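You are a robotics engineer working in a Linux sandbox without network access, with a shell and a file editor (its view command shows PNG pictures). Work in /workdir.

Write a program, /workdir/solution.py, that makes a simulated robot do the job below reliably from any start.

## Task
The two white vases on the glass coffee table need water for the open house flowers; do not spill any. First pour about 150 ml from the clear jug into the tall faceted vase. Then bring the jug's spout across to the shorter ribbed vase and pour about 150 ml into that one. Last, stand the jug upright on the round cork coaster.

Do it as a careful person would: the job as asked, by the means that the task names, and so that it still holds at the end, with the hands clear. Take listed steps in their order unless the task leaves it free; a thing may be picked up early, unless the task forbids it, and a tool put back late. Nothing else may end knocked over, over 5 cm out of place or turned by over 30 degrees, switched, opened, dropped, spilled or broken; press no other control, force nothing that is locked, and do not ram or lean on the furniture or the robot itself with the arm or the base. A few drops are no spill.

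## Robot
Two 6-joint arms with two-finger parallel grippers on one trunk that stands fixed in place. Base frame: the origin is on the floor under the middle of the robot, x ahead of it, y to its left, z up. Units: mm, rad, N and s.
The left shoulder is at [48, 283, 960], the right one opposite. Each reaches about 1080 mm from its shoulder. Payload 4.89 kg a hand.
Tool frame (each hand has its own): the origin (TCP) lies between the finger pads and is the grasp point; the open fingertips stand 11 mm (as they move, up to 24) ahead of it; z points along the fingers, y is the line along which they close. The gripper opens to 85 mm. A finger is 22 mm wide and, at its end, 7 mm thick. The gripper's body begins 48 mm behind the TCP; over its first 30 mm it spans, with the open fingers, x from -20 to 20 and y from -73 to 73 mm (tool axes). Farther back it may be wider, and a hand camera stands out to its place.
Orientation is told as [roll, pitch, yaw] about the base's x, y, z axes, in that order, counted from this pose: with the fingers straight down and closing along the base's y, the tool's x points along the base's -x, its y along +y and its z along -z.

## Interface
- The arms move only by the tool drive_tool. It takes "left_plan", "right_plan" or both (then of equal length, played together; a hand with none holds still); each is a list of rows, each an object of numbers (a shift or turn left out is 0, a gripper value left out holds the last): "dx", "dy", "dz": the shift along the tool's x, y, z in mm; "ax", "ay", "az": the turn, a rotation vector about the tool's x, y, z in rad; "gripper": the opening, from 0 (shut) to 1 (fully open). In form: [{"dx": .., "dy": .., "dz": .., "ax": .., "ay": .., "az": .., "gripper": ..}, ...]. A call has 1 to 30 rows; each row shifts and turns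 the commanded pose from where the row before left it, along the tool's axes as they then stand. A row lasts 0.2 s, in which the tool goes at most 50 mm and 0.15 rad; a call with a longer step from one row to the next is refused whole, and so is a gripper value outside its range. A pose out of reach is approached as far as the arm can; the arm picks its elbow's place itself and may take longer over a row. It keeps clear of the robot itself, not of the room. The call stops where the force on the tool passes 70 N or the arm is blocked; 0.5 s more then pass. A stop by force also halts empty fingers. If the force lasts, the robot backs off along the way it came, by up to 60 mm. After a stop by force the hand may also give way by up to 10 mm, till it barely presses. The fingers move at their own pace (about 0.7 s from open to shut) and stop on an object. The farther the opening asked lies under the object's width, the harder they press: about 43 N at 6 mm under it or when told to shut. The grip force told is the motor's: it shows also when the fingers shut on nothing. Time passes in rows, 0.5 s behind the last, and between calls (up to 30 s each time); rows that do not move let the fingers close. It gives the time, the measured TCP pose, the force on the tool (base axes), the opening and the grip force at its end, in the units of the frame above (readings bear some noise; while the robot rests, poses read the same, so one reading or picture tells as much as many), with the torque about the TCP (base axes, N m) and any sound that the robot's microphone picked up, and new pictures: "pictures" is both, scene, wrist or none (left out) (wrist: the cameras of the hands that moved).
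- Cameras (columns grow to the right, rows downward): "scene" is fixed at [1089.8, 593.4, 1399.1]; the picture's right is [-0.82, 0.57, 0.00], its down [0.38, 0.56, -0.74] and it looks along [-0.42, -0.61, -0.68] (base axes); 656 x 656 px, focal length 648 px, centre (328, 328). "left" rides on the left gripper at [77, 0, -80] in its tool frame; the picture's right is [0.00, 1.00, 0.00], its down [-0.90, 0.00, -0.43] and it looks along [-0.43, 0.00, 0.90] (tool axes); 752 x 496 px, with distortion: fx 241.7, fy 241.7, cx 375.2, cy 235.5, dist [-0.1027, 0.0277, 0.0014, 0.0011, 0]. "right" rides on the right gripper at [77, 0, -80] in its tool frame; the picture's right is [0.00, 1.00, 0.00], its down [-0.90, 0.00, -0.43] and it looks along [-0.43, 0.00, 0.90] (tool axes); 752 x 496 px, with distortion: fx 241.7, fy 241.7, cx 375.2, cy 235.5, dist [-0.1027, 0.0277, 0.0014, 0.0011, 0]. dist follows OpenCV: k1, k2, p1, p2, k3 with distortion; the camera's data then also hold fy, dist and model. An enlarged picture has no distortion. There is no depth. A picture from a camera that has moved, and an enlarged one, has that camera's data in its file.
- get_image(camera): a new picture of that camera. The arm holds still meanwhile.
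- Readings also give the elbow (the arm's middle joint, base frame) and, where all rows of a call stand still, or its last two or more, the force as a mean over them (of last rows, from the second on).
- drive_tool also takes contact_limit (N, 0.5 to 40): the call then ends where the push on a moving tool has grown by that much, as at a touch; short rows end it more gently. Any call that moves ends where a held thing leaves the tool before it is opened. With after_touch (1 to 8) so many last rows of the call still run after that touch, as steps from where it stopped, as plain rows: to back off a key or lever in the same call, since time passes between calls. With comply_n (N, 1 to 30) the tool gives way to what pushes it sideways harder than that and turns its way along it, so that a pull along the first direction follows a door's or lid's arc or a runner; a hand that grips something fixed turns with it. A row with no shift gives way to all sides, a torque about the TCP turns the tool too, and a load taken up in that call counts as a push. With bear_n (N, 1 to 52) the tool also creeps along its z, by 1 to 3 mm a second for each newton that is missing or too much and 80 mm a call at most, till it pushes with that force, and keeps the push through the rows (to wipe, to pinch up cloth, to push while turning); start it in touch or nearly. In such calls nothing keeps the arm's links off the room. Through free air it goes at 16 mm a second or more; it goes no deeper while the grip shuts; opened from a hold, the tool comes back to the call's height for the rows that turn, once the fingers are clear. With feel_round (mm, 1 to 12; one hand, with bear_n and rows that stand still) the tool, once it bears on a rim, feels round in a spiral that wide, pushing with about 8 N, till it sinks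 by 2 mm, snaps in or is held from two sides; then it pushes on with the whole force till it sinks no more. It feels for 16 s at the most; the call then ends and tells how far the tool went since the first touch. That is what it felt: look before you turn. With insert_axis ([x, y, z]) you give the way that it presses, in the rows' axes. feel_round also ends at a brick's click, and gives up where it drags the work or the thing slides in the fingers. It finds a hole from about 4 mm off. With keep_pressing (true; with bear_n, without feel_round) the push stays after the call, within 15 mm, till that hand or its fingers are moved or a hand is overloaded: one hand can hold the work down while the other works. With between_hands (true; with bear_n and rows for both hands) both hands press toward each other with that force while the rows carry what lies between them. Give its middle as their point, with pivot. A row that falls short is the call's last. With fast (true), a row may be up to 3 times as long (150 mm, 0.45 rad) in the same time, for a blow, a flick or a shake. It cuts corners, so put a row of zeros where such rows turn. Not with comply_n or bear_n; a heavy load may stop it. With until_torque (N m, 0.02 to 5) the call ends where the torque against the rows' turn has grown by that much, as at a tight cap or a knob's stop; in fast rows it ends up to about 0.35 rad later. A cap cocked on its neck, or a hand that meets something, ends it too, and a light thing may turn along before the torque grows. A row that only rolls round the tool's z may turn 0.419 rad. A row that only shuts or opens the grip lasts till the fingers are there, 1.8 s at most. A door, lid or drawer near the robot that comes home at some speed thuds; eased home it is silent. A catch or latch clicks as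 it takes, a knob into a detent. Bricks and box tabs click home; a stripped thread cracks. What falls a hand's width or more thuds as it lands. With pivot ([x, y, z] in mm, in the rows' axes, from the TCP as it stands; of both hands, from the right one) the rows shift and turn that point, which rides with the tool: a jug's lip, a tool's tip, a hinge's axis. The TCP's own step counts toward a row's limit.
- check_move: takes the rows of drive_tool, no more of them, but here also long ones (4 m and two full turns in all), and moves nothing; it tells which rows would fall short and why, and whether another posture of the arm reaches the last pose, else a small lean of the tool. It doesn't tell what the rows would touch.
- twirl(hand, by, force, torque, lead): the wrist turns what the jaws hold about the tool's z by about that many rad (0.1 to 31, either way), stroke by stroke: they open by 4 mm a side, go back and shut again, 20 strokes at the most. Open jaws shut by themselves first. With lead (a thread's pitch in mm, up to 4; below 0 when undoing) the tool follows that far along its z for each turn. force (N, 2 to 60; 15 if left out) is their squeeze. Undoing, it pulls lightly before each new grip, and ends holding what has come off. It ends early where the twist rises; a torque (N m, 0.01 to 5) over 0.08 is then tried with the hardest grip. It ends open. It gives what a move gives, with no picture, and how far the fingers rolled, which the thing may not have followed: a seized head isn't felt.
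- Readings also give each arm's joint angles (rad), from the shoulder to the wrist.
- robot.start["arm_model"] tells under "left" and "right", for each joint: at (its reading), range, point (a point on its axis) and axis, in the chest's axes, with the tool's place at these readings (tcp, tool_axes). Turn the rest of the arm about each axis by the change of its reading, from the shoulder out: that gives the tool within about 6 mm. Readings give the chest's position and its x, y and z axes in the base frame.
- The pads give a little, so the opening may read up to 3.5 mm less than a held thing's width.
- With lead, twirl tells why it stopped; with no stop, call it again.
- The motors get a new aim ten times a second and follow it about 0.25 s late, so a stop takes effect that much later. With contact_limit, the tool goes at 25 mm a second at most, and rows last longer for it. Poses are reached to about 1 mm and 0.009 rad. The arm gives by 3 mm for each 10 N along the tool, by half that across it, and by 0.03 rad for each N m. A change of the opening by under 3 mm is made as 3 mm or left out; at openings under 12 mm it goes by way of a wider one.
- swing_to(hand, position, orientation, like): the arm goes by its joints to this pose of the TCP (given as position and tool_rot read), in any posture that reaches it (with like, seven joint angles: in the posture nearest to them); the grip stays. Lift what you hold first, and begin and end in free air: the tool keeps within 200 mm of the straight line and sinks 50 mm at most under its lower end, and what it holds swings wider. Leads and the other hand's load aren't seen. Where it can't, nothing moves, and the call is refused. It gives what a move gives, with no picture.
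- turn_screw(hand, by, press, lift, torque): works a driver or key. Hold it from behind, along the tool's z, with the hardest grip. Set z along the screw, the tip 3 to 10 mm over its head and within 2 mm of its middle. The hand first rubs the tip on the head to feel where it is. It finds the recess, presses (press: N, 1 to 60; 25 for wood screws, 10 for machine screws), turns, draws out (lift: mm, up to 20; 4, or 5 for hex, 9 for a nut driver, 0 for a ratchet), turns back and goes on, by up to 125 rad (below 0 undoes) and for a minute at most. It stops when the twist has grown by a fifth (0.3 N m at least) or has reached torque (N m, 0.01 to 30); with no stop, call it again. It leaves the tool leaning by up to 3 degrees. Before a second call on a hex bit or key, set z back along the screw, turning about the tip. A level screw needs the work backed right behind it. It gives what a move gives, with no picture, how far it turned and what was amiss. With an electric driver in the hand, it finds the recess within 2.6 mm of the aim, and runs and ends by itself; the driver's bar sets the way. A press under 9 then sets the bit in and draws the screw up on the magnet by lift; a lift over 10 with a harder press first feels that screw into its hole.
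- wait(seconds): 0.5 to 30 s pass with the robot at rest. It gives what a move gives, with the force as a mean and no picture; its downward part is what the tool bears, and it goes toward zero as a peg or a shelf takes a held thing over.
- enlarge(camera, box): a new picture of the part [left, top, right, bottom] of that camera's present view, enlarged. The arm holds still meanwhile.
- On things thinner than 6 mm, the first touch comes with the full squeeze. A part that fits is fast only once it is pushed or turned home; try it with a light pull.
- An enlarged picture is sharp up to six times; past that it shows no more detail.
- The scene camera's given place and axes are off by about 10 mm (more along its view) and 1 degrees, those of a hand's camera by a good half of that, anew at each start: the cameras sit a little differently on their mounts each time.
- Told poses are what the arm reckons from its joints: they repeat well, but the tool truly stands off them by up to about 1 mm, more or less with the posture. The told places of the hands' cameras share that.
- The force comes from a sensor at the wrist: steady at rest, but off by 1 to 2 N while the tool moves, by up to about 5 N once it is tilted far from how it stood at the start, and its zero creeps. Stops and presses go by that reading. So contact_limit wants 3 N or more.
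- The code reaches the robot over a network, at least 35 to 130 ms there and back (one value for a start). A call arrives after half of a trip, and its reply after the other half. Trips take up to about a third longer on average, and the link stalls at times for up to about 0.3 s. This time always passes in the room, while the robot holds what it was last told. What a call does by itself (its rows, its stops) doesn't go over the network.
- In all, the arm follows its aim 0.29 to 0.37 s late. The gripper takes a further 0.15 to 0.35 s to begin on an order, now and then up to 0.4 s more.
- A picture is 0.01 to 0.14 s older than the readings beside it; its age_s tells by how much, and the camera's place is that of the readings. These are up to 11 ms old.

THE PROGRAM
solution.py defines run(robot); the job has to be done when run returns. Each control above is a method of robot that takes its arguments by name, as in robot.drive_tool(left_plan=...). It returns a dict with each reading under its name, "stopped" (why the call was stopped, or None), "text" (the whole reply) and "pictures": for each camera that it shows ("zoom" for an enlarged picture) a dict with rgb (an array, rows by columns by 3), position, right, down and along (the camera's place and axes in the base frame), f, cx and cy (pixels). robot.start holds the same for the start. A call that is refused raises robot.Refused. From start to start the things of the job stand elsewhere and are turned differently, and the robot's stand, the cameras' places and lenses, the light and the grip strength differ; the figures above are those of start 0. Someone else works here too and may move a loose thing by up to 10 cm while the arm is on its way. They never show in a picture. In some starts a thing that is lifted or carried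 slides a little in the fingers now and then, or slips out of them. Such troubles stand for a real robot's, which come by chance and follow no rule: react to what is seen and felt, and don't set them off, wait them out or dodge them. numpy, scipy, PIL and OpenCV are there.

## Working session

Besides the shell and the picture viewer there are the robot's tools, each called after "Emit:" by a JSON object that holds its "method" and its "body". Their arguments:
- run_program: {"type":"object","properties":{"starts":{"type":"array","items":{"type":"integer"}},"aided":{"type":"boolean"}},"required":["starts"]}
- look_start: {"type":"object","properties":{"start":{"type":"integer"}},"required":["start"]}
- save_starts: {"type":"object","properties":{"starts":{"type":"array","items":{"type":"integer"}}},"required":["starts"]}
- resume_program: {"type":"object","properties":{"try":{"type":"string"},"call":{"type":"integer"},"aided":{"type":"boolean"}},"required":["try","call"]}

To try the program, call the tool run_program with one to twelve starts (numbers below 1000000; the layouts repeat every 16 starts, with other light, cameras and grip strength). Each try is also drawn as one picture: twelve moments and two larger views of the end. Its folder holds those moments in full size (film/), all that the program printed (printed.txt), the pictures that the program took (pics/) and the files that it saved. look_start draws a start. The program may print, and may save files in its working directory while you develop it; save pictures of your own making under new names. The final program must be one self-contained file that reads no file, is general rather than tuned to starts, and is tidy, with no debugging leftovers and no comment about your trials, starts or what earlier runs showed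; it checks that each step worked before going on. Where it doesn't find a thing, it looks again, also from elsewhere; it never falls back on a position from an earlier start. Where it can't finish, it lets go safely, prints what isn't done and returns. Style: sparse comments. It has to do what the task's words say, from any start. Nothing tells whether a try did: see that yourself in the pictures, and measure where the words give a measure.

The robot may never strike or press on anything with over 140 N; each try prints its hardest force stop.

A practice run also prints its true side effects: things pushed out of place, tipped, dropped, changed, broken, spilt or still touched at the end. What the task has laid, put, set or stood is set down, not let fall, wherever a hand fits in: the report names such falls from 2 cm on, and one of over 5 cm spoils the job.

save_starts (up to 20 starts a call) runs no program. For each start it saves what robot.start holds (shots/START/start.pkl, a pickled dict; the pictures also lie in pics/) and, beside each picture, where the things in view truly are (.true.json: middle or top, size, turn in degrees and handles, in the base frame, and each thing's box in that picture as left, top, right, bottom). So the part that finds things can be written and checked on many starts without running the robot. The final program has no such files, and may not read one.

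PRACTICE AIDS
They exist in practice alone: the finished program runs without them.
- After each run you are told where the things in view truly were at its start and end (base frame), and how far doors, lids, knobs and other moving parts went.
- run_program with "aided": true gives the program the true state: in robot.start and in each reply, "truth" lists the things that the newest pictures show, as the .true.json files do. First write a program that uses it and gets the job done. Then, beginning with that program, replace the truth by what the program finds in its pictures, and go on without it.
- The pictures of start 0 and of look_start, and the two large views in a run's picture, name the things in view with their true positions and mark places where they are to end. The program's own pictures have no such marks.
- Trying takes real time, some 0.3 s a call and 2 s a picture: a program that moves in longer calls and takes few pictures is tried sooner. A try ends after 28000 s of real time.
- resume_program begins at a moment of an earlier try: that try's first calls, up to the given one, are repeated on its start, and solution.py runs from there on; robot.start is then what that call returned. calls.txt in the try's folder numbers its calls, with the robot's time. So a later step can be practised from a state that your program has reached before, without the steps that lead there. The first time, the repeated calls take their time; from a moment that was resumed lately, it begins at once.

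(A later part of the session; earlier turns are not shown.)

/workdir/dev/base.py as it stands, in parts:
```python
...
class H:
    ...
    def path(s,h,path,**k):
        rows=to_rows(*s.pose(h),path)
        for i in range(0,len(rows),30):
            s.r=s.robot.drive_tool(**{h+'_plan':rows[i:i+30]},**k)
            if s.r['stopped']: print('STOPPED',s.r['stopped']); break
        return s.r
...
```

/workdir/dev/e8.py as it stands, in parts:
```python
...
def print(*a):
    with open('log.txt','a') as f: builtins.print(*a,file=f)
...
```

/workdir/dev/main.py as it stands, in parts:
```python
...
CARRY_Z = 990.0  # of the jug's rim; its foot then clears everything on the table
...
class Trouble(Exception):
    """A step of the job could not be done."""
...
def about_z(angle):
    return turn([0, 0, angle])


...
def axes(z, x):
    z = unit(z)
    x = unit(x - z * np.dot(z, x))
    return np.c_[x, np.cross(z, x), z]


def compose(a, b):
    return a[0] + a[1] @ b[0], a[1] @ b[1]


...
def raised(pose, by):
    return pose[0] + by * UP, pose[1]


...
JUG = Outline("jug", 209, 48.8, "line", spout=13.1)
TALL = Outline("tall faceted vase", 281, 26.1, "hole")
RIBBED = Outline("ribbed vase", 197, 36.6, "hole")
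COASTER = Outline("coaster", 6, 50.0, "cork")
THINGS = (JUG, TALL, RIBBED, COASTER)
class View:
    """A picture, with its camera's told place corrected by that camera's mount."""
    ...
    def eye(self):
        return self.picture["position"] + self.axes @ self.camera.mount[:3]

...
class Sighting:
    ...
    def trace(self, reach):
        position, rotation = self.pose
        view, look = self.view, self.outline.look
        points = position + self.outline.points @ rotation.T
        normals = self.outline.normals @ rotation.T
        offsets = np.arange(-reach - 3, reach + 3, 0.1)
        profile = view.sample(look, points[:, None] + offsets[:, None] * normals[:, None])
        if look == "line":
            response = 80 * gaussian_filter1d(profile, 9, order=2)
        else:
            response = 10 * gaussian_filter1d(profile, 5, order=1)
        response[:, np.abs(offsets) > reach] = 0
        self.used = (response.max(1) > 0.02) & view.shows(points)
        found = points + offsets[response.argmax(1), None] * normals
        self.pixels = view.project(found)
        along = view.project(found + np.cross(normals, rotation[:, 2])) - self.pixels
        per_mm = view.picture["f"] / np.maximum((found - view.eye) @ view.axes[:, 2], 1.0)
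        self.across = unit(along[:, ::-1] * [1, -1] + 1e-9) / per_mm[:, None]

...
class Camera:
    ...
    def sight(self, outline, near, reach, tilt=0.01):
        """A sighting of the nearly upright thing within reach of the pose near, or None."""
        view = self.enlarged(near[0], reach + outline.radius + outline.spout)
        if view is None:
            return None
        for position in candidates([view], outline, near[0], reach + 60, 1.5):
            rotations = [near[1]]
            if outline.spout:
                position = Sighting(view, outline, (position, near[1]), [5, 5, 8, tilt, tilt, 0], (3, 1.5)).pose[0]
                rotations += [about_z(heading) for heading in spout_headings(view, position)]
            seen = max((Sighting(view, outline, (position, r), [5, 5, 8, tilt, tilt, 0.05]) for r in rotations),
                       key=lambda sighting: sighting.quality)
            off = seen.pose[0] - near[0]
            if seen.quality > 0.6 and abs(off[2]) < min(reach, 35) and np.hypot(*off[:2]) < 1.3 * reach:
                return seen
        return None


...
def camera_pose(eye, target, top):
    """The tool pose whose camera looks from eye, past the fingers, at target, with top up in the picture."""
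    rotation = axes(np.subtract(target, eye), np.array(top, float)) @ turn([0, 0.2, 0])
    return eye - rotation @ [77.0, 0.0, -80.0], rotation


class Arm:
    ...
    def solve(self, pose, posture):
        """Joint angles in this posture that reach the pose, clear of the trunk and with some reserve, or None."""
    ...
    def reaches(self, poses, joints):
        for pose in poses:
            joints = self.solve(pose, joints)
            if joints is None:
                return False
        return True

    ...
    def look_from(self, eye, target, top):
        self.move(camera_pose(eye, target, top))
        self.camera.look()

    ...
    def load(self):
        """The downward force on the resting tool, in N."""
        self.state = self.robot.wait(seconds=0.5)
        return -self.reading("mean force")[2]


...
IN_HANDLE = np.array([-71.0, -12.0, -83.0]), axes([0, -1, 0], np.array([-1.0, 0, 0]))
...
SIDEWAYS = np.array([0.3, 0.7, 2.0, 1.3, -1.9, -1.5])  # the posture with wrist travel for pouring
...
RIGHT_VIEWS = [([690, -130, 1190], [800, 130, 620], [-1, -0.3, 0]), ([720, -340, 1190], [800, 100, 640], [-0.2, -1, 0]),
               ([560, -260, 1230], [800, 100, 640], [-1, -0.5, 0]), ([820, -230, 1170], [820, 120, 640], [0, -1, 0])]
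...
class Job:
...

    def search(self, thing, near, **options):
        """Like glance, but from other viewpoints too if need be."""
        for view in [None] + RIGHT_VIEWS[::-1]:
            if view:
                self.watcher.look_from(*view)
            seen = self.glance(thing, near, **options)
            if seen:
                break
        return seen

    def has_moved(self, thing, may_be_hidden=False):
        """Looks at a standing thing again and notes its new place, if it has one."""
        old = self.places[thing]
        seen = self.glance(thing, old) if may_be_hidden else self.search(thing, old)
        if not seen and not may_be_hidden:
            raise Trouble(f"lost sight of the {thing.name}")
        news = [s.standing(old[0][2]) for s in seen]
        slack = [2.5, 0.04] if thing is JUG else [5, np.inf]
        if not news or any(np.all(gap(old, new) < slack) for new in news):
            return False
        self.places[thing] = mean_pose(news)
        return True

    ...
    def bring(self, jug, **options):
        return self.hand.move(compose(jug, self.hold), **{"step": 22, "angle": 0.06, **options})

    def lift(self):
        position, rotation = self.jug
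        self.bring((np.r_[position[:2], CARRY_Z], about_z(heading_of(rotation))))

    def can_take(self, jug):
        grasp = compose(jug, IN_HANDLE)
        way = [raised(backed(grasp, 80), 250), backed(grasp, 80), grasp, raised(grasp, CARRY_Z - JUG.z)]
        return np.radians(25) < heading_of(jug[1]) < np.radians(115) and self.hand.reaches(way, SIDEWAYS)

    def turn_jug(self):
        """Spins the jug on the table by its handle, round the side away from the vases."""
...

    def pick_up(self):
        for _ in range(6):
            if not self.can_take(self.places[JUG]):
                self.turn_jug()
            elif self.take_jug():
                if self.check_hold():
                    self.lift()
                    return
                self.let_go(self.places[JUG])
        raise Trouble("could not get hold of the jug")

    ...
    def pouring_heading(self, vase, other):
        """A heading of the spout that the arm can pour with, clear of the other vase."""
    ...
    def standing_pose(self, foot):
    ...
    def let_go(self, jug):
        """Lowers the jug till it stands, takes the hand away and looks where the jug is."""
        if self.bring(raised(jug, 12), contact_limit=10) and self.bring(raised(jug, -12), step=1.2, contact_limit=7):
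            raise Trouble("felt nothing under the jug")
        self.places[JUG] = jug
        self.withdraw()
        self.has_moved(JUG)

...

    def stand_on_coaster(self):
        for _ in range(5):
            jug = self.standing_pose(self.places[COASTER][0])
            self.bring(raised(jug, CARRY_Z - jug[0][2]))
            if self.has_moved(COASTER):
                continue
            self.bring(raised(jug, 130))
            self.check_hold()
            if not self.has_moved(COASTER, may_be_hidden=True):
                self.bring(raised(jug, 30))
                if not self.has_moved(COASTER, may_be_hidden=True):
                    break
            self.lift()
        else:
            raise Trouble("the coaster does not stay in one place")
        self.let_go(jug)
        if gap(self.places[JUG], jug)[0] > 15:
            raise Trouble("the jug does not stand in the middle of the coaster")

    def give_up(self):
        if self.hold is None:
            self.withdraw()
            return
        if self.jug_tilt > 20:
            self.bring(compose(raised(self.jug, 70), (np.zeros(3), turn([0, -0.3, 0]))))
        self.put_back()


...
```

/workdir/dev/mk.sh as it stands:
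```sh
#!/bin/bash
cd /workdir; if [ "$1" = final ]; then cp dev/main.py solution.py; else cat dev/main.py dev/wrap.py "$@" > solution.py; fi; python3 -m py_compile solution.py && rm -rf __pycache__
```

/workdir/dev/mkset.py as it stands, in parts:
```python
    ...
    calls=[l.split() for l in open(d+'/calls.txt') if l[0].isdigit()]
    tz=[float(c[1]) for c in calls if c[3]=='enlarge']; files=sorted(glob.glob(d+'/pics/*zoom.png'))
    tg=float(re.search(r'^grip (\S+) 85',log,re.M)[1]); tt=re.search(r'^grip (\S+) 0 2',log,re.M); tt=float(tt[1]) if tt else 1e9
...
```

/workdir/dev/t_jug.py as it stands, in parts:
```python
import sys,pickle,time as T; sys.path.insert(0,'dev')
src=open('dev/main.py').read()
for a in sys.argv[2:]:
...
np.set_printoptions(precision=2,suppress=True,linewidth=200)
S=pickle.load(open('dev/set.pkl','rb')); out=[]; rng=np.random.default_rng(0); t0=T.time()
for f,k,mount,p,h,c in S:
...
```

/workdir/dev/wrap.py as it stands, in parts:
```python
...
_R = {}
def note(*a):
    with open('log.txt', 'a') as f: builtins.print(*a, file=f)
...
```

```bash
cd /workdir && python3 - <<'E'
s=open('dev/main.py').read()
a='''            response = 80 * gaussian_filter1d(profile, 9, order=2)
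'''
assert a in s
s=s.replace(a,a+'''            response = np.maximum(response, -0.5 * response)  # before a dark ground the line is bright
''').replace(':4]]]',':2]]]')
open('dev/main.py','w').write(s)
E
cat > dev/t_fp.py <<'E'
import sys,pickle,glob,json; sys.path.insert(0,'dev')
src=open('dev/main.py').read().replace('seen.quality > 0.6','seen.quality > 0.3')
exec(src)
from PIL import Image
np.set_printoptions(precision=2,suppress=True,linewidth=200)
J={s[0] for s in pickle.load(open('dev/set.pkl','rb'))}
F=[f for d in sorted(glob.glob('runs/018_*')) for f in sorted(glob.glob(d+'/pics/*zoom.png'))[:18] if f not in J]
out=[]
for f in F:
    c=json.load(open(f[:-3]+'json')); pic={k:(np.array(v,float) if isinstance(v,list) else v) for k,v in c.items()}; pic['rgb']=np.array(Image.open(f).convert('RGB'))
    cam=Camera.__new__(Camera); cam.mount=np.zeros(6); v=View(pic,cam); cam.enlarged=lambda *a:v
    ray=v.axes@np.r_[(v.size/2-[c['cx'],c['cy']])/c['f'],1]; p=v.eye+ray*(JUG.z-v.eye[2])/ray[2]
    s=cam.sight(JUG,(p,np.eye(3)),20); out.append(s.quality if s else 0)
    if out[-1]>.58: print(f,out[-1])
print(len(out),np.sort(out)[::-1][:25])
E
export OMP_NUM_THREADS=1 OPENBLAS_NUM_THREADS=1; python3 dev/t_jug.py N 'default_rng(0)=>default_rng(1)' > /tmp/a.txt & python3 dev/t_fp.py; wait; cat /tmp/a.txt
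```

```text
132 [0.48 0.47 0.46 0.44 0.43 0.42 0.42 0.42 0.42 0.4  0.39 0.39 0.38 0.38 0.37 0.36 0.36 0.36 0.36 0.36 0.36 0.35 0.34 0.34 0.33]
N none 10 bad 0 good: q [0.78 0.85 0.92] pos [0.3  0.79] head [0.31 0.74] 0.12
   none: 51:044s 51:059s 51:064s 51:073s 51:078s 51:082s 51:087s 51:091s 51:095s 51:098s
```

```bash
cd /workdir && python3 - <<'E'
s=open('dev/main.py').read()
def rep(a,b):
    global s
    assert s.count(a)==1,(s.count(a),a)
    s=s.replace(a,b)
a=s.index('    def search(self, thing'); b=s.index('    def has_moved(')
s=s[:a]+'''    def search(self, thing, near, **options):
        """Like glance, but from other viewpoints too while the thing is not seen well."""
        seen = self.glance(thing, near, **options)
        for eye, _, top in RIGHT_VIEWS[1:] + RIGHT_VIEWS[:1]:
            if any(sighting.quality > 0.72 for sighting in seen):
                break
            if self.watcher.reaches([camera_pose(eye, near[0], top)], self.watcher.joints):
                self.watcher.look_from(eye, near[0], top)
                seen = self.glance(thing, near, **options) or seen
        return seen

'''+s[b:]
a=s.index('    def stand_on_coaster(self):'); b=s.index('    def give_up(self):')
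s=s[:a]+'''    def stand_on_coaster(self):
        for _ in range(6):
            if self.hold is None:
                self.pick_up()
            jug = self.standing_pose(self.places[COASTER][0])
            self.bring(raised(jug, CARRY_Z - jug[0][2]))
            if self.has_moved(COASTER):
                continue
            self.bring(raised(jug, 130))
            self.check_hold()
            self.bring(raised(jug, 60))
            if self.has_moved(COASTER, may_be_hidden=True):
                self.lift()
                continue
            self.let_go(jug)
            self.has_moved(COASTER, may_be_hidden=True)
            if np.hypot(*(self.places[JUG][0] - self.places[COASTER][0])[:2]) < 25:
                return
        raise Trouble("could not get the jug onto the middle of the coaster")

'''+s[b:]
rep('''    def pick_up(self):
        for _ in range(6):''','''    def pick_up(self):
        for _ in range(8):''')
open('dev/main.py','w').write(s)
open('dev/fake.py','w').write('''

# fakes troubles: things that stand elsewhere than believed, a bad hold, blocked views, a failure
_R['snap'] = True
_sv = Job.survey; _ch = Job.check_hold; _gl = Job.glance; _we = Job.weigh
def survey(self):
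    _sv(self); rng = _R['rng'] = np.random.default_rng(int(_R['robot'].start['left_position'][0] * 10))
    for o in THINGS:
        a = rng.uniform(0, 2 * np.pi); d = rng.uniform(30, 100) * np.array([np.cos(a), np.sin(a), 0])
        p, R = self.places[o]; self.places[o] = (p + d, about_z(rng.uniform(-.4, .4)) @ R); note('FAKE', o.name, d)
    _R['mode'] = MODES.get(len(glob.glob('/tmp/fake_*')), ''); open('/tmp/fake_%d' % len(glob.glob('/tmp/fake_*')), 'w'); 
    _R['mode'] = MODES[int(_R['robot'].start['left_position'][1] * 10) % len(MODES)]; print('MODE', _R['mode']); _R['n'] = 0
def check_hold(self):
    r = _ch(self); _R['n'] += 1
    return r and not (_R['mode'] == 'hold' and _R['n'] in (1, 4))
def glance(self, thing, near, **k):
    import inspect
    if _R['mode'] == 'blind' and inspect.stack()[1].function == 'search' and _R['rng'].random() < .55: note('BLIND'); return []
    return _gl(self, thing, near, **k)
def weigh(self):
    if _R['mode'] == 'fail' and self.jug_tilt > 73: raise Trouble('made up')
    return _we(self)
MODES = ['hold', 'blind', 'fail', 'blind']
Job.survey = survey; Job.check_hold = check_hold; Job.glance = glance; Job.weigh = weigh
'''.replace("""    _R['mode'] = MODES.get(len(glob.glob('/tmp/fake_*')), ''); open('/tmp/fake_%d' % len(glob.glob('/tmp/fake_*')), 'w'); \n""",""))
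E
dev/mk.sh dev/fake.py
```

```text
(no output)
```

Emit:
{"method": "run_program", "body": {"starts": [67,68,69,70,71,74], "aided": true}}

```text
start 67: the program ran to its end; ended at 23 s after 31 calls; force stops 0; side effects: none; picture: runs/019_start67/film.png
truly, at the start (base frame, mm): water jug middle [601.0, 449.0, 565.0], turned 102.0 degrees; tall faceted vase middle [924.0, 157.0, 603.0], turned 6.0 degrees; ribbed vase middle [773.0, 76.0, 561.0], turned -90.0 degrees; coaster top [555.0, 28.0, 466.0], turned 17.0 degrees
truly, at the end (base frame, mm): water jug middle [601.0, 449.0, 565.0], turned 102.0 degrees; tall faceted vase middle [924.0, 157.0, 603.0], turned 6.0 degrees; ribbed vase middle [773.0, 76.0, 561.0], turned -90.0 degrees; coaster top [555.0, 28.0, 466.0], turned 17.0 degrees; boxwood sprigs middle [859.0, 446.0, 648.0], turned to 0.0 degrees (shut -10.0, open 10.0)
truly, parts that move: boxwood sprigs turns from -10 (shut) to 10 (open) degrees: 0 at the start, 0 to 0 on the way, 0 at the end
MODE hold
Stopped: the jug's handle is out of reach. Not done: pick up the jug; pour into the tall faceted vase; pour into the ribbed vase; stand the jug on the coaster.

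start 68: the program ran to its end; ended at 131 s after 86 calls; force stops 0; side effects: none; picture: runs/019_start68/film.png
truly, at the start (base frame, mm): water jug middle [706.0, 233.0, 565.0], turned 6.0 degrees; tall faceted vase middle [1017.0, 13.0, 603.0], turned -90.0 degrees; ribbed vase middle [922.0, -98.0, 561.0], turned -90.0 degrees; coaster top [708.0, -285.0, 466.0], turned -177.0 degrees
truly, at the end (base frame, mm): water jug middle [687.0, 216.0, 565.0], turned -72.0 degrees; tall faceted vase middle [1017.0, 13.0, 603.0], turned -90.0 degrees; ribbed vase middle [922.0, -98.0, 561.0], turned -90.0 degrees; coaster top [708.0, -285.0, 466.0], turned -177.0 degrees; boxwood sprigs middle [1007.0, 272.0, 648.0], turned to 0.2 degrees (shut -10.0, open 10.0)
truly, parts that move: boxwood sprigs turns from -10 (shut) to 10 (open) degrees: 0 at the start, 0 to 0.2 on the way, 0.2 at the end
MODE blind
Stopped: found no way to pour into the tall faceted vase. Not done: pour into the tall faceted vase; pour into the ribbed vase; stand the jug on the coaster.

start 69: the program ran to its end; ended at 194 s after 161 calls; force stops 0; side effects: none; picture: runs/019_start69/film.png
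truly, at the start (base frame, mm): water jug middle [654.0, 206.0, 565.0], turned -90.0 degrees; tall faceted vase middle [941.0, 187.0, 603.0], turned -90.0 degrees; ribbed vase middle [846.0, 76.0, 561.0], turned -90.0 degrees; coaster top [621.0, -83.0, 466.0], turned -150.0 degrees
truly, at the end (base frame, mm): water jug middle [654.0, 206.0, 565.0], turned -91.0 degrees; tall faceted vase middle [941.0, 187.0, 603.0], turned -90.0 degrees; ribbed vase middle [846.0, 76.0, 561.0], turned -90.0 degrees; coaster top [621.0, -83.0, 466.0], turned -150.0 degrees
truly, parts that move: boxwood sprigs turns from -10 (shut) to 10 (open) degrees: 0 at the start, 0 to 0.2 on the way, 0.2 at the end
MODE fail
Stopped: made up. Not done: pour into the tall faceted vase; pour into the ribbed vase; stand the jug on the coaster.

start 70: the program ran to its end; ended at 386 s after 298 calls; force stops 0; side effects: none; picture: runs/019_start70/film.png
truly, at the start (base frame, mm): water jug middle [599.0, 156.0, 565.0], turned -90.0 degrees; tall faceted vase middle [886.0, 137.0, 603.0], turned -90.0 degrees; ribbed vase middle [791.0, 26.0, 561.0], turned -90.0 degrees; coaster top [569.0, -40.0, 466.0], turned -90.0 degrees
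truly, at the end (base frame, mm): water jug middle [604.0, 156.0, 565.0], turned -89.0 degrees; tall faceted vase middle [886.0, 137.0, 603.0], turned -90.0 degrees; ribbed vase middle [791.0, 26.0, 561.0], turned -90.0 degrees; coaster top [569.0, -40.0, 466.0], turned -90.0 degrees; coaster middle [569.0, -40.0, 463.0], turned -90.0 degrees
truly, parts that move: boxwood sprigs turns from -10 (shut) to 10 (open) degrees: 0 at the start, 0 to 0.3 on the way, 0.3 at the end
MODE blind
Poured about 149 ml into the tall faceted vase.
Poured about 149 ml into the ribbed vase.
Stopped: lost sight of the coaster. Not done: stand the jug on the coaster.

start 71: the program ran to its end; ended at 125 s after 84 calls; force stops 0; side effects: none; picture: runs/019_start71/film.png
truly, at the start (base frame, mm): water jug middle [778.0, 315.0, 565.0], turned -17.0 degrees; tall faceted vase middle [1045.0, 82.0, 603.0], turned -168.0 degrees; ribbed vase middle [918.0, -67.0, 561.0], turned -179.0 degrees; coaster top [698.0, -184.0, 466.0], turned 114.0 degrees
truly, at the end (base frame, mm): water jug middle [762.0, 299.0, 565.0], turned -76.0 degrees; tall faceted vase middle [1045.0, 82.0, 603.0], turned -168.0 degrees; ribbed vase middle [918.0, -67.0, 561.0], turned -179.0 degrees; coaster top [698.0, -184.0, 466.0], turned 114.0 degrees; boxwood sprigs middle [1008.0, 330.0, 648.0], turned to 0.2 degrees (shut -10.0, open 10.0); potted boxwood middle [1012.0, 329.0, 519.0], turned -90.0 degrees
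truly, parts that move: boxwood sprigs turns from -10 (shut) to 10 (open) degrees: 0 at the start, 0 to 0.2 on the way, 0.2 at the end
MODE blind
Stopped: found no way to pour into the tall faceted vase. Not done: pour into the tall faceted vase; pour into the ribbed vase; stand the jug on the coaster.

start 74: the program ran to its end; ended at 285 s after 235 calls; force stops 0; side effects: none; picture: runs/019_start74/film.png
truly, at the start (base frame, mm): water jug middle [581.0, 206.0, 565.0], turned -90.0 degrees; tall faceted vase middle [868.0, 187.0, 603.0], turned -90.0 degrees; ribbed vase middle [773.0, 76.0, 561.0], turned -90.0 degrees; coaster top [553.0, 22.0, 466.0], turned 99.0 degrees
truly, at the end (base frame, mm): water jug middle [579.0, 206.0, 565.0], turned -90.0 degrees; tall faceted vase middle [868.0, 187.0, 603.0], turned -90.0 degrees; ribbed vase middle [773.0, 76.0, 561.0], turned -90.0 degrees; coaster top [553.0, 22.0, 466.0], turned 99.0 degrees; coaster middle [553.0, 22.0, 463.0], turned 99.0 degrees
truly, parts that move: boxwood sprigs turns from -10 (shut) to 10 (open) degrees: 0 at the start, 0 to 0.2 on the way, 0.2 at the end
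MODE fail
Poured about 155 ml into the tall faceted vase.
Stopped: made up. Not done: pour into the ribbed vase; stand the jug on the coaster.
```

```bash
cd /workdir && for s in 67 68 71; do grep -a "FAKE\|MOVED" runs/019_start$s/log.txt; echo; done; sed -n '/FAKE coaster/,$p' runs/019_start70/log.txt | grep -a -v "^ w\|snap" | cut -c1-150
```

```text
FAKE jug [-70.59 -16.8    0.  ]
FAKE tall faceted vase [-61.29  -8.92   0.  ]
FAKE ribbed vase [70.02 17.52  0.  ]
FAKE coaster [-19.71  44.57   0.  ]

FAKE jug [ 51.51 -54.48   0.  ]
FAKE tall faceted vase [ 70.39 -43.98   0.  ]
FAKE ribbed vase [ 72.07 -24.94   0.  ]
FAKE coaster [13.14 93.33  0.  ]
MOVED jug [683.5 233.  669.5] [   0.     0.  -173.3]
MOVED jug [683.4 236.1 669.5] [  0.    0.  105.6]
MOVED jug [684.5 238.1 669.5] [  0.    0.  107.2]

FAKE jug [-59.13 -35.08   0.  ]
FAKE tall faceted vase [ 40.72 -53.88   0.  ]
FAKE ribbed vase [ 17.85 -83.81   0.  ]
FAKE coaster [ 28.11 -46.38   0.  ]
MOVED jug [754.6 322.2 670. ] [  0.    0.  163.6]
MOVED jug [753.9 320.7 670. ] [  0.    0.  105.9]
MOVED jug [756.6 324.8 670. ] [  0.    0.  104.6]

FAKE coaster [-49.95 -35.29   0.  ]
grip 27.6 25 25.1 [-1.2  0.  -7.2]
BLIND
BLIND
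   sight right jug 20 NONE
   sight scene jug 20 NONE
   sight right jug 130 NONE
   sight scene jug 130 0.83 [-32.08  37.83  -2.49] [-30.71  34.51] [ 0.5 -0.2 92.1]
MOVED jug [599.4 179.9 670. ] [ 0.   0.  92.1]
grip 37.3 25 25.1 [-2.3  0.8 -7.7]
   sight right jug 20 0.96 [-0.96  1.83 -2.33] [-1.12 -0.02] [-0.2 -0.5 90. ]
   sight scene jug 20 0.93 [-0.62  2.23 -1.79] [ 0.36 -0.15] [ 0.3  0.1 91.4]
   sight right jug 20 0.95 [-0.94  2.04 -2.61] [-1.13 -0.03] [-0.2 -0.6 90. ]
   sight scene jug 20 0.89 [-0.23  1.26 -1.05] [ 0.34 -0.14] [ 0.3  0.2 91.5]
   sight right jug 20 0.97 [-0.77  1.66 -2.47] [-0.95 -0.3 ] [-0.2 -0.6 90.5]
   sight scene jug 20 0.88 [ 0.08  0.33 -0.6 ] [ 0.4  -0.46] [ 0.2  0.2 92. ]
grip 59.8 85 73.3 [-3.   0.4 -4. ]
BLIND
BLIND
BLIND
   sight right jug 25 0.98 [ 0.03  0.21 -2.67] [ 0.51 -1.53] [ 0.1  2.4 91.5]
   sight scene jug 25 0.83 [-0.22  4.49 -4.45] [ 2.37 -1.84] [ 0.5  2.8 93. ]
hold 66.4 [-0.6 -0.3 -1.2] [ 0.2  0.4 -0.5] open 73.3
heading 40.0
   sight right tall f 20 NONE
   sight scene tall f 20 NONE
   sight right tall f 130 0.62 [-5.08 44.18 -7.42] [-8.35 39.69] [ 18.    3.6 -11.3]
   sight scene tall f 130 1.0 [-7.37 49.18 -6.75] [-7.05 39.49] [ -0.5  -0.2 -11.6]
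MOVED tall faceted vase [885.1 136.8 741.1] [  0.    0.  -11.6]
   sight right ribbed 20 NONE
   sight scene ribbed 20 NONE
   sight right ribbed 130 NONE
   sight scene ribbed 130 0.7 [ 37.24 -45.05   0.69] [ 37.1  -44.33] [ -2.2  -0.9 -27.6]
heading 40.0
BLIND
BLIND
BLIND
   sight right tall f 20 0.77 [ -3.04 -14.58  18.97] [-0.35  1.85] [ -3.1   1.1 -11.9]
   sight scene tall f 20 1.0 [-0.17  5.79 -4.11] [ 0.02 -0.13] [ -0.3  -0.1 -11.6]
   sight right ribbed 20 NONE
   sight scene ribbed 20 NONE
   sight right ribbed 130 0.67 [ 36.72 -41.05  -0.37] [ 36.74 -41.24] [  2.1   2.3 -27.5]
   sight scene ribbed 130 0.71 [ 37.13 -44.48   0.14] [ 37.1  -44.34] [ -2.1  -0.9 -27.6]
BLIND
   sight right jug 25 0.79 [ 0.95  1.75 -0.94] [0.86 0.53] [ 0.4  1.2 41.5]
   sight scene jug 25 0.84 [  5.55 -14.16   8.76] [1.26 1.81] [-0.9  0.7 38.1]
hold 107.9 [ 1.3  0.2 -1.6] [ 0.   1.5 -0.7] open 73.3
   sight right tall f 20 0.95 [ 1.13  5.14 -3.29] [-0.07  1.59] [ -0.1  -0.  -11.6]
   sight scene tall f 20 1.0 [-0.19  6.15 -4.36] [ 0.02 -0.12] [ -0.3  -0.  -11.7]
   sight right tall f 20 NONE
   sight scene tall f 20 1.0 [-0.17  5.82 -4.13] [ 0.03 -0.11] [ -0.3  -0.1 -11.6]
heading 40.0
   sight right ribbed 20 NONE
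   sight scene ribbed 20 NONE
   sight right ribbed 130 0.77 [ 35.42 -47.84   8.37] [ 36.48 -42.01] [ -3.4   1.2 -27.4]
   sight scene ribbed 130 0.72 [ 37.15 -44.47   0.14] [ 37.12 -44.33] [ -2.1  -0.9 -27.6]
MOVED ribbed vase [790.2  26.9 657.7] [  0.    0.  -27.4]
   sight right tall f 20 0.96 [ 0.98  4.78 -2.97] [-0.1   1.58] [ -0.   -0.1 -11.6]
   sight scene tall f 20 1.0 [-0.17  5.55 -3.95] [ 0.02 -0.13] [ -0.3  -0.1 -11.6]
heading 40.0
   sight right ribbed 20 0.9 [-0.58 -0.26  2.75] [-0.23  1.67] [  0.6   1.5 -27.4]
   sight scene ribbed 20 0.88 [ 0.37 -2.1   3.39] [-0.33  1.42] [  0.2   0.5 -27.3]
   sight right tall f 20 0.94 [ 1.1   4.8  -2.95] [0.03 1.61] [ -0.   -0.1 -11.6]
   sight scene tall f 20 0.99 [-0.17  5.65 -4.02] [ 0.02 -0.12] [ -0.3  -0.1 -11.6]
   sight right jug 25 0.9 [ 0.76 -0.95 -0.26] [ 0.81 -1.14] [ 1.3 -0.2 38.7]
   sight scene jug 25 0.85 [-0.77  2.71 -1.93] [0.43 0.43] [ 1.3  0.2 38. ]
hold 238.9 [ 1.1 -2.1 -0.1] [ 1.   1.4 -2.2] open 73.7
   sight right ribbed 20 0.86 [-0.41 -0.79  1.81] [-0.18  0.48] [ -2.2  -0.4 -27.5]
   sight scene ribbed 20 0.86 [ 0.4  -1.78  3.11] [-0.24  1.45] [  0.3   0.4 -27.3]
   sight right ribbed 20 0.76 [-0.9  -2.9   4.76] [-0.3   0.43] [ -2.6  -0.7 -27.6]
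   sight scene ribbed 20 0.76 [ 1.01 -5.12  6.32] [-0.29  1.46] [ -0.    0.1 -27.4]
BLIND
BLIND
BLIND
stopped stopped in row 7 (left hand): the force on the tool changed by as much as was asked; the commanded pose now lies on the row's line, as far alo
grip 378.7 35 35.0 [-1.3  0.6 -7.3]
   sight right jug 20 0.98 [ 3.48  0.77 -3.46] [ 3.2  -1.97] [-0.2 -0.5 91.4]
   sight scene jug 20 0.92 [ 4.15  2.19 -1.77] [ 5.11 -0.17] [ 0.3  0.3 92.4]
MOVED jug [603.5 178.8 670. ] [ 0.   0.  91.9]
GAVE UP
```

```bash
cd /workdir && cat > dev/t_shift.py <<'E'
import sys,json,pickle; sys.path.insert(0,'/workdir/dev')
from main import *
np.set_printoptions(precision=2,suppress=True,linewidth=170)
class R: pass
class Stop(Exception): pass
def boom(*a): raise Stop
def layout(s):
    r=R(); r.start=pickle.load(open(f'/workdir/shots/{s}/start.pkl','rb')); j=Job(r)
    T={t['name']:t for t in json.load(open(f'/workdir/shots/{s}/pics/000_scene.true.json'))['things']}
    RJ=about_z(np.radians(T['water jug']['yaw']+180))
    j.places={JUG:(np.array(T['water jug']['centre'])+RJ@[24.5,0,104],RJ),COASTER:(np.array(T['coaster']['top']),np.eye(3))}
    for o in (TALL,RIBBED): j.places[o]=(np.r_[T[o.name]['centre'][:2],o.z],np.eye(3))
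    j.hold=IN_HANDLE; j.hand.swing=boom
    q=j.hand.solve(raised(compose((np.array([700,250,669.]),about_z(1.0)),IN_HANDLE),320),SIDEWAYS)
    j.hand.state=dict(r.start); j.hand.state['left_joint angles']=np.insert(q,2,0)
    return j
RAD={JUG:60,TALL:64,RIBBED:58,COASTER:50}
if __name__=='__main__':
  for s in range(16):
    j=layout(s); P=dict(j.places); out=f'{s:2d}'
    for o in THINGS:
        out+=f' | {o.name[:4]} '
        for a in np.radians(np.arange(0,360,45)):
            j.places=dict(P); p=P[o][0]+100*np.array([np.cos(a),np.sin(a),0]); j.places[o]=(p,P[o][1])
            if any(np.hypot(*(p-P[k][0])[:2])<RAD[o]+RAD[k] for k in THINGS if k is not o): out+='  x'; continue
            try:
                if o is JUG:
                    if j.can_take(j.places[JUG]): out+='  +'
                    else: j.turn_jug()
                elif o is COASTER: j.standing_pose(p); out+='  +'
                else:
                    h=[j.pouring_heading(TALL,RIBBED),j.pouring_heading(RIBBED,TALL)]; out+='%3.0f'%np.degrees(h[o is RIBBED])
            except Stop: out+='  t'
            except Trouble: out+='  .'
    print(out,flush=True)
E
OMP_NUM_THREADS=1 python3 dev/t_shift.py
```

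```text
 0 | jug   t  t  t  t  t  t  t  t | tall   . 50 40 40 40  x  x  x | ribb   .  x  x  x 40 40  .  . | coas   +  +  +  +  +  +  +  +
 1 | jug   +  +  +  +  +  +  +  + | tall   . 60 40 40  x  x  x  . | ribb   x  x  x 40 40 40 40 40 | coas   +  +  +  +  +  +  +  +
 2 | jug   +  +  +  +  +  +  +  + | tall   .  . 40 40  x  x  x  . | ribb   x  x  x 40 40 40 40 40 | coas   +  +  +  +  +  +  +  +
 3 | jug   t  t  t  .  .  .  t  t | tall  40 40 40 40  x  x 40 40 | ribb   x  x 40 40 40 40 40 40 | coas   +  +  +  .  +  +  +  +
 4 | jug   t  t  t  t  t  t  t  t | tall   .  . 40 40  x  x  x  . | ribb   x  x  x 40 40 40 40  . | coas   .  +  +  +  +  +  .  .
 5 | jug   +  +  +  +  .  t  +  + | tall  40 40 40 40  x  x  x 40 | ribb   x  x  x 40 40 40 40 40 | coas   +  +  +  +  +  +  +  +
 6 | jug   +  +  +  .  .  .  t  + | tall  40 40 40 40  x  x  x 40 | ribb   x  x  x 40 40 40 40 40 | coas   +  +  +  +  +  +  +  +
 7 | jug   t  t  t  t  t  t  t  t | tall   .  . 40 40 40  x  .  . | ribb   .  x 40 40 40 40 40  . | coas   +  +  +  +  +  +  +  +
 8 | jug   +  +  +  +  +  +  +  + | tall  60 40 40 40  x  x  x 40 | ribb   x  x  x 40 40 40 40 40 | coas   +  +  +  +  +  +  +  +
 9 | jug   +  +  +  +  +  +  +  + | tall  60 40 40 40  x  x  x 40 | ribb   x  x  x 40 40 40 40 40 | coas   +  +  +  +  +  +  +  +
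10 | jug   +  +  +  .  .  .  t  + | tall  40 40 40 40  x  x  x 40 | ribb   x  x  x 40 40 40 40 40 | coas   +  +  +  .  +  +  +  +
11 | jug   +  +  +  +  +  +  +  + | tall  60 40 40 40  x  x  x 40 | ribb   x  x  x 40 40 40 40 40 | coas   +  +  +  +  +  +  +  +
12 | jug   +  +  +  +  +  +  +  + | tall   . 40 40 40  x  x  x  . | ribb   x  x  x 40 40 40 40 40 | coas   +  +  +  +  +  +  +  +
13 | jug   +  +  +  +  +  +  +  + | tall   . 40 40 40  x  x  x  . | ribb   x  x  x 40 40 40 40 40 | coas   +  +  +  +  +  +  +  +
14 | jug   +  +  +  +  +  +  x  + | tall   . 40 40 40  x  x  x  . | ribb   x  x  x 40 40 40 40 40 | coas   +  +  x  +  +  +  +  +
15 | jug   +  +  +  +  .  .  +  + | tall  40 40 40 40 40  x  x 40 | ribb  40  x  x 40 40 40 40 40 | coas   +  +  +  +  +  +  +  +
```

```bash
cd /workdir; wc -l dev/main.py; sed -n 1,330p dev/main.py
```

```text
851 dev/main.py
"""Pours 150 ml from the jug into each of the two vases, then stands the jug on the coaster.

The left hand holds the jug by spreading its fingers inside the handle, which keeps it from
pivoting. The right hand carries a camera. A pose is a pair (position, rotation matrix).
"""
from itertools import product

import cv2
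import numpy as np
from scipy.ndimage import gaussian_filter1d, map_coordinates, maximum_filter1d
from scipy.optimize import least_squares
from scipy.spatial.transform import Rotation

UP = np.array([0.0, 0.0, 1.0])
TABLE_Z = 460.0
CARRY_Z = 990.0  # of the jug's rim; its foot then clears everything on the table
CLEAR_Z = 840.0  # of the empty hand
DOSE = 150.0
FULL_TILT = 88.0  # degrees at which the jug runs empty


class Trouble(Exception):
    """A step of the job could not be done."""


# ---------------------------------------------------------------- geometry

def unit(v):
    v = np.asarray(v, float)
    return v / np.linalg.norm(v, axis=-1, keepdims=True)


def turn(rotvec):
    return Rotation.from_rotvec(rotvec).as_matrix()


def about_z(angle):
    return turn([0, 0, angle])


def heading_of(rotation):
    return np.arctan2(rotation[1, 0], rotation[0, 0])


def axes(z, x):
    z = unit(z)
    x = unit(x - z * np.dot(z, x))
    return np.c_[x, np.cross(z, x), z]


def compose(a, b):
    return a[0] + a[1] @ b[0], a[1] @ b[1]


def inverse(pose):
    return -pose[1].T @ pose[0], pose[1].T


def raised(pose, by):
    return pose[0] + by * UP, pose[1]


def backed(pose, by):
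    return pose[0] - by * pose[1][:, 2], pose[1]


def mean_pose(poses):
    return np.mean([p[0] for p in poses], 0), Rotation.from_matrix([p[1] for p in poses]).mean().as_matrix()


def step_between(a, b):
    return a[1].T @ (b[0] - a[0]), Rotation.from_matrix(a[1].T @ b[1]).as_rotvec()


def gap(a, b):
    """The distance and the angle between two poses."""
    return np.linalg.norm(step_between(a, b), axis=1)


def between(a, b):
    """The straight way between two poses, as a function of the share gone."""
    rotvec = step_between(a, b)[1]
    return lambda s: (a[0] + s * (b[0] - a[0]), a[1] @ turn(s * rotvec))


# ---------------------------------------------------------------- seeing

class Outline:
    """The level, round edge by which a thing is seen. The thing's pose is that of this edge."""

    def __init__(self, name, height, radius, look, spout=0.0):
        self.name, self.height, self.radius, self.look, self.spout = name, height, radius, look, spout
        self.z = TABLE_Z + height
        angles = np.radians(np.arange(-180, 180, 3.0))
        radii = radius + spout * np.exp(-(angles / 0.333) ** 2)
        self.points = np.c_[radii * np.cos(angles), radii * np.sin(angles), 0 * angles]
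        self.normals = unit(np.cross(np.roll(self.points, -1, 0) - np.roll(self.points, 1, 0), UP))


JUG = Outline("jug", 209, 48.8, "line", spout=13.1)
TALL = Outline("tall faceted vase", 281, 26.1, "hole")
RIBBED = Outline("ribbed vase", 197, 36.6, "hole")
COASTER = Outline("coaster", 6, 50.0, "cork")
THINGS = (JUG, TALL, RIBBED, COASTER)


class View:
    """A picture, with its camera's told place corrected by that camera's mount."""

    def __init__(self, picture, camera):
        self.picture, self.camera = picture, camera
        self.axes = np.array([picture["right"], picture["down"], picture["along"]], float).T
        self.size = np.array(picture["rgb"].shape[1::-1])
        rgb = cv2.GaussianBlur(picture["rgb"].astype(np.float32), (0, 0), 0.7)
        self.brightness = np.log(rgb.mean(2) + 10)
        self.not_orange = 2 * (rgb[..., 2] - rgb[..., 0]) / (rgb.sum(2) + 30)

    @property
    def eye(self):
        return self.picture["position"] + self.axes @ self.camera.mount[:3]

    def project(self, points):
        local = (points - self.eye) @ self.axes @ turn(self.camera.mount[3:])
        depth = np.maximum(local[..., 2], 1.0)
        x, y = local[..., 0] / depth, local[..., 1] / depth
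        pic = self.picture
        if "dist" in pic:
            k1, k2, p1, p2, k3 = pic["dist"]
            r2 = x * x + y * y
            gain = 1 + r2 * (k1 + r2 * (k2 + r2 * k3))
            x, y = (x * gain + 2 * p1 * x * y + p2 * (r2 + 2 * x * x),
                    y * gain + 2 * p2 * x * y + p1 * (r2 + 2 * y * y))
        return np.stack([pic["cx"] + pic["f"] * x, pic["cy"] + pic.get("fy", pic["f"]) * y], -1)

    def shows(self, points):
        pixels = self.project(points)
        return np.all((pixels > 2) & (pixels < self.size - 2), -1)

    def sample(self, look, points):
        pixels = self.project(points) - 0.5
        image = self.not_orange if look == "cork" else self.brightness
        return map_coordinates(image, [pixels[..., 1], pixels[..., 0]], order=1, mode="nearest")


def ring_scores(view, outline, grid, cell):
    """How well a ring like the outline's fits at each place of a level grid."""
    image = cv2.GaussianBlur(view.sample(outline.look, grid), (0, 0), 0.7)
    slope = np.array(np.gradient(image)) * view.shows(grid)
    slope /= np.hypot(*slope) + 0.03
    half = int(outline.radius / cell) + 5
    offset = np.mgrid[-half:half + 1, -half:half + 1] * cell
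    distance = np.hypot(*offset) + 1e-6

    def band(radius):
        weight = np.exp(-((distance - radius) / cell) ** 2)
        return weight / weight.sum()

    kernel = band(outline.radius)
    if outline.look == "line":
        kernel = (band(outline.radius + 2.5) - band(outline.radius - 2.5)) / 2
    return sum(cv2.filter2D(s, -1, kernel * o / distance) for s, o in zip(slope, offset))


def candidates(views, outline, middle, reach, cell):
    """The likeliest places of the outline round middle, with the views' votes added up."""
    offsets = np.mgrid[-reach:reach:cell, -reach:reach:cell]
    grid = middle + np.stack([*offsets, 0 * offsets[0]], -1)
    maps = [ring_scores(view, outline, grid, cell) for view in views]
    slack = cv2.getStructuringElement(cv2.MORPH_ELLIPSE, (11, 11))
    votes = sum(cv2.dilate(m, slack) for m in maps) + 0.2 * sum(maps)
    for _ in range(3):
        place = grid[np.unravel_index(votes.argmax(), votes.shape)]
        votes[np.linalg.norm(grid - place, axis=-1) < 30] = -9
        yield place


class Sighting:
    """An outline traced in one view, and the pose that fits it best.

    spread tells how far the shift and the turn of the supposed pose may be off.
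    """

    def __init__(self, view, outline, pose, spread, reaches=(4, 2, 1.2)):
        self.view, self.outline, self.pose = view, outline, pose

        def changed(x):
            return pose[0] + (x * spread)[:3], turn((x * spread)[3:]) @ pose[1]

        x = np.zeros(6)
        for reach in reaches:
            self.trace(reach)
            x = least_squares(lambda x: np.r_[self.misses(changed(x)), 0.3 * x], x,
                              loss="cauchy", f_scale=reach / 4).x
            self.pose = changed(x)
        self.used[self.used] = np.abs(self.misses(self.pose)) < 0.5
        self.quality = self.used.mean()

    def trace(self, reach):
        position, rotation = self.pose
        view, look = self.view, self.outline.look
        points = position + self.outline.points @ rotation.T
        normals = self.outline.normals @ rotation.T
        offsets = np.arange(-reach - 3, reach + 3, 0.1)
        profile = view.sample(look, points[:, None] + offsets[:, None] * normals[:, None])
        if look == "line":
            response = 80 * gaussian_filter1d(profile, 9, order=2)
            response = np.maximum(response, -0.5 * response)  # before a dark ground the line is bright
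        else:
            response = 10 * gaussian_filter1d(profile, 5, order=1)
        response[:, np.abs(offsets) > reach] = 0
        self.used = (response.max(1) > 0.02) & view.shows(points)
        found = points + offsets[response.argmax(1), None] * normals
        self.pixels = view.project(found)
        along = view.project(found + np.cross(normals, rotation[:, 2])) - self.pixels
        per_mm = view.picture["f"] / np.maximum((found - view.eye) @ view.axes[:, 2], 1.0)
        self.across = unit(along[:, ::-1] * [1, -1] + 1e-9) / per_mm[:, None]

    def misses(self, pose):
        """How far, in mm, the outline at this pose passes from each traced point."""
        pixels = self.view.project(pose[0] + self.outline.points @ pose[1].T)
        return ((pixels - self.pixels) * self.across).sum(1)[self.used]

    def standing(self, z):
        """The upright pose at this height on the line of sight."""
        ray = self.pose[0] - self.view.eye
        return self.view.eye + ray * (z - self.view.eye[2]) / ray[2], about_z(heading_of(self.pose[1]))


def spout_headings(view, position):
    """The likeliest headings of the spout: there the rim's line, dark or bright, leaves the circle."""
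    headings = np.radians(np.arange(-180, 180, 2.0))
    spout = np.linalg.norm(JUG.points, axis=1) > JUG.radius + 3
    rotations = turn(np.outer(headings, UP))

    def contrast(points, normals):
        across = points + np.array([-3, 0, 3])[:, None, None] * normals
        inner, line, outer = view.sample("line", position + np.einsum("hij,kpj->khpi", rotations, across))
        return np.minimum(np.abs(line - np.median([inner, line, outer], 0)), 0.5).sum(1)

    outward = unit(JUG.points[spout])
    scores = contrast(JUG.points[spout], JUG.normals[spout]) - 0.7 * contrast(JUG.radius * outward, outward)
    peaks = np.flatnonzero(scores == maximum_filter1d(scores, 15, mode="wrap"))
    return headings[peaks[np.argsort(-scores[peaks])[:2]]]


class Camera:
    def __init__(self, robot, name, shift_error, turn_error):
        self.robot, self.name = robot, name
        self.mount = np.zeros(6)
        self.spread = np.repeat([shift_error, turn_error], 3)
        self.wide = View(robot.start["pictures"][name], self)

    def look(self):
        self.wide = View(self.robot.get_image(camera=self.name)["pictures"][self.name], self)

    def enlarged(self, middle, reach):
        corners = self.wide.project(middle + np.array(list(product((-reach, reach), (-reach, reach), (0,)))))
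        low, high = np.clip([corners.min(0), corners.max(0)], 0, self.wide.size)
        if not self.wide.shows(middle) or np.min(high - low) < 12:
            return None
        reply = self.robot.enlarge(camera=self.name, box=[int(v) for v in (*low, *high)])
        return View(reply["pictures"]["zoom"], self)

    def sight(self, outline, near, reach, tilt=0.01):
        """A sighting of the nearly upright thing within reach of the pose near, or None."""
        view = self.enlarged(near[0], reach + outline.radius + outline.spout)
        if view is None:
            return None
        for position in candidates([view], outline, near[0], reach + 60, 1.5):
            rotations = [near[1]]
            if outline.spout:
                position = Sighting(view, outline, (position, near[1]), [5, 5, 8, tilt, tilt, 0], (3, 1.5)).pose[0]
                rotations += [about_z(heading) for heading in spout_headings(view, position)]
            seen = max((Sighting(view, outline, (position, r), [5, 5, 8, tilt, tilt, 0.05]) for r in rotations),
                       key=lambda sighting: sighting.quality)
            off = seen.pose[0] - near[0]
            if seen.quality > 0.6 and abs(off[2]) < min(reach, 35) and np.hypot(*off[:2]) < 1.3 * reach:
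                return seen
        return None


def calibrate(cameras, found):
    """Fits the cameras' mounts to all sightings; gives the things' poses and the worst mismatch."""
    first = 6 * len(cameras)
    guesses = {outline: seen[0].standing(outline.z) for outline, seen in found.items()}

    def unpack(x):
        for camera, mount in zip(cameras, x[:first].reshape(-1, 6)):
            camera.mount = mount * camera.spread
        return {outline: (pose[0] + shift[:3], about_z(0.02 * shift[3]) @ pose[1])
                for (outline, pose), shift in zip(guesses.items(), x[first:].reshape(-1, 4))}

    def misses(poses):
        return [sighting.misses(poses[outline]) for outline in found for sighting in found[outline]]

    def residuals(x):
        shifts = x[first:].reshape(-1, 4)
        return np.concatenate([x[:first], shifts[:, 2], 0.01 * shifts[:, 3], 0.25 * np.concatenate(misses(unpack(x)))])

    poses = unpack(least_squares(residuals, np.zeros(first + 4 * len(found))).x)
    return poses, max(np.median(np.abs(m)) for m in misses(poses))


# ---------------------------------------------------------------- moving

FINGERS_DOWN = np.diag([-1.0, 1.0, -1.0])
SENSOR_BEHIND = 141.0  # from the TCP to the wrist's force sensor


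def camera_pose(eye, target, top):
    """The tool pose whose camera looks from eye, past the fingers, at target, with top up in the picture."""
    rotation = axes(np.subtract(target, eye), np.array(top, float)) @ turn([0, 0.2, 0])
    return eye - rotation @ [77.0, 0.0, -80.0], rotation


class Arm:
    JOINTS = [0, 1, 3, 4, 5, 6]

    def __init__(self, robot, side):
        self.robot, self.side, self.state = robot, side, robot.start
        self.camera = Camera(robot, side, 4.0, 0.007)
        model, chest = robot.start["arm_model"][side], np.array(robot.start["chest position"])
        self.home = np.array(model["at"])[self.JOINTS]
        self.joint_axes = unit(np.array(model["axis"])[self.JOINTS])
        self.joint_points = np.array(model["point"])[self.JOINTS] + chest
        self.low, self.high = np.array(model["range"])[self.JOINTS].T
        self.tcp = np.array(model["tcp"]) + chest
        self.tool = Rotation.from_matrix(np.array(model["tool_axes"]).T).as_matrix()

    def reading(self, name):
```

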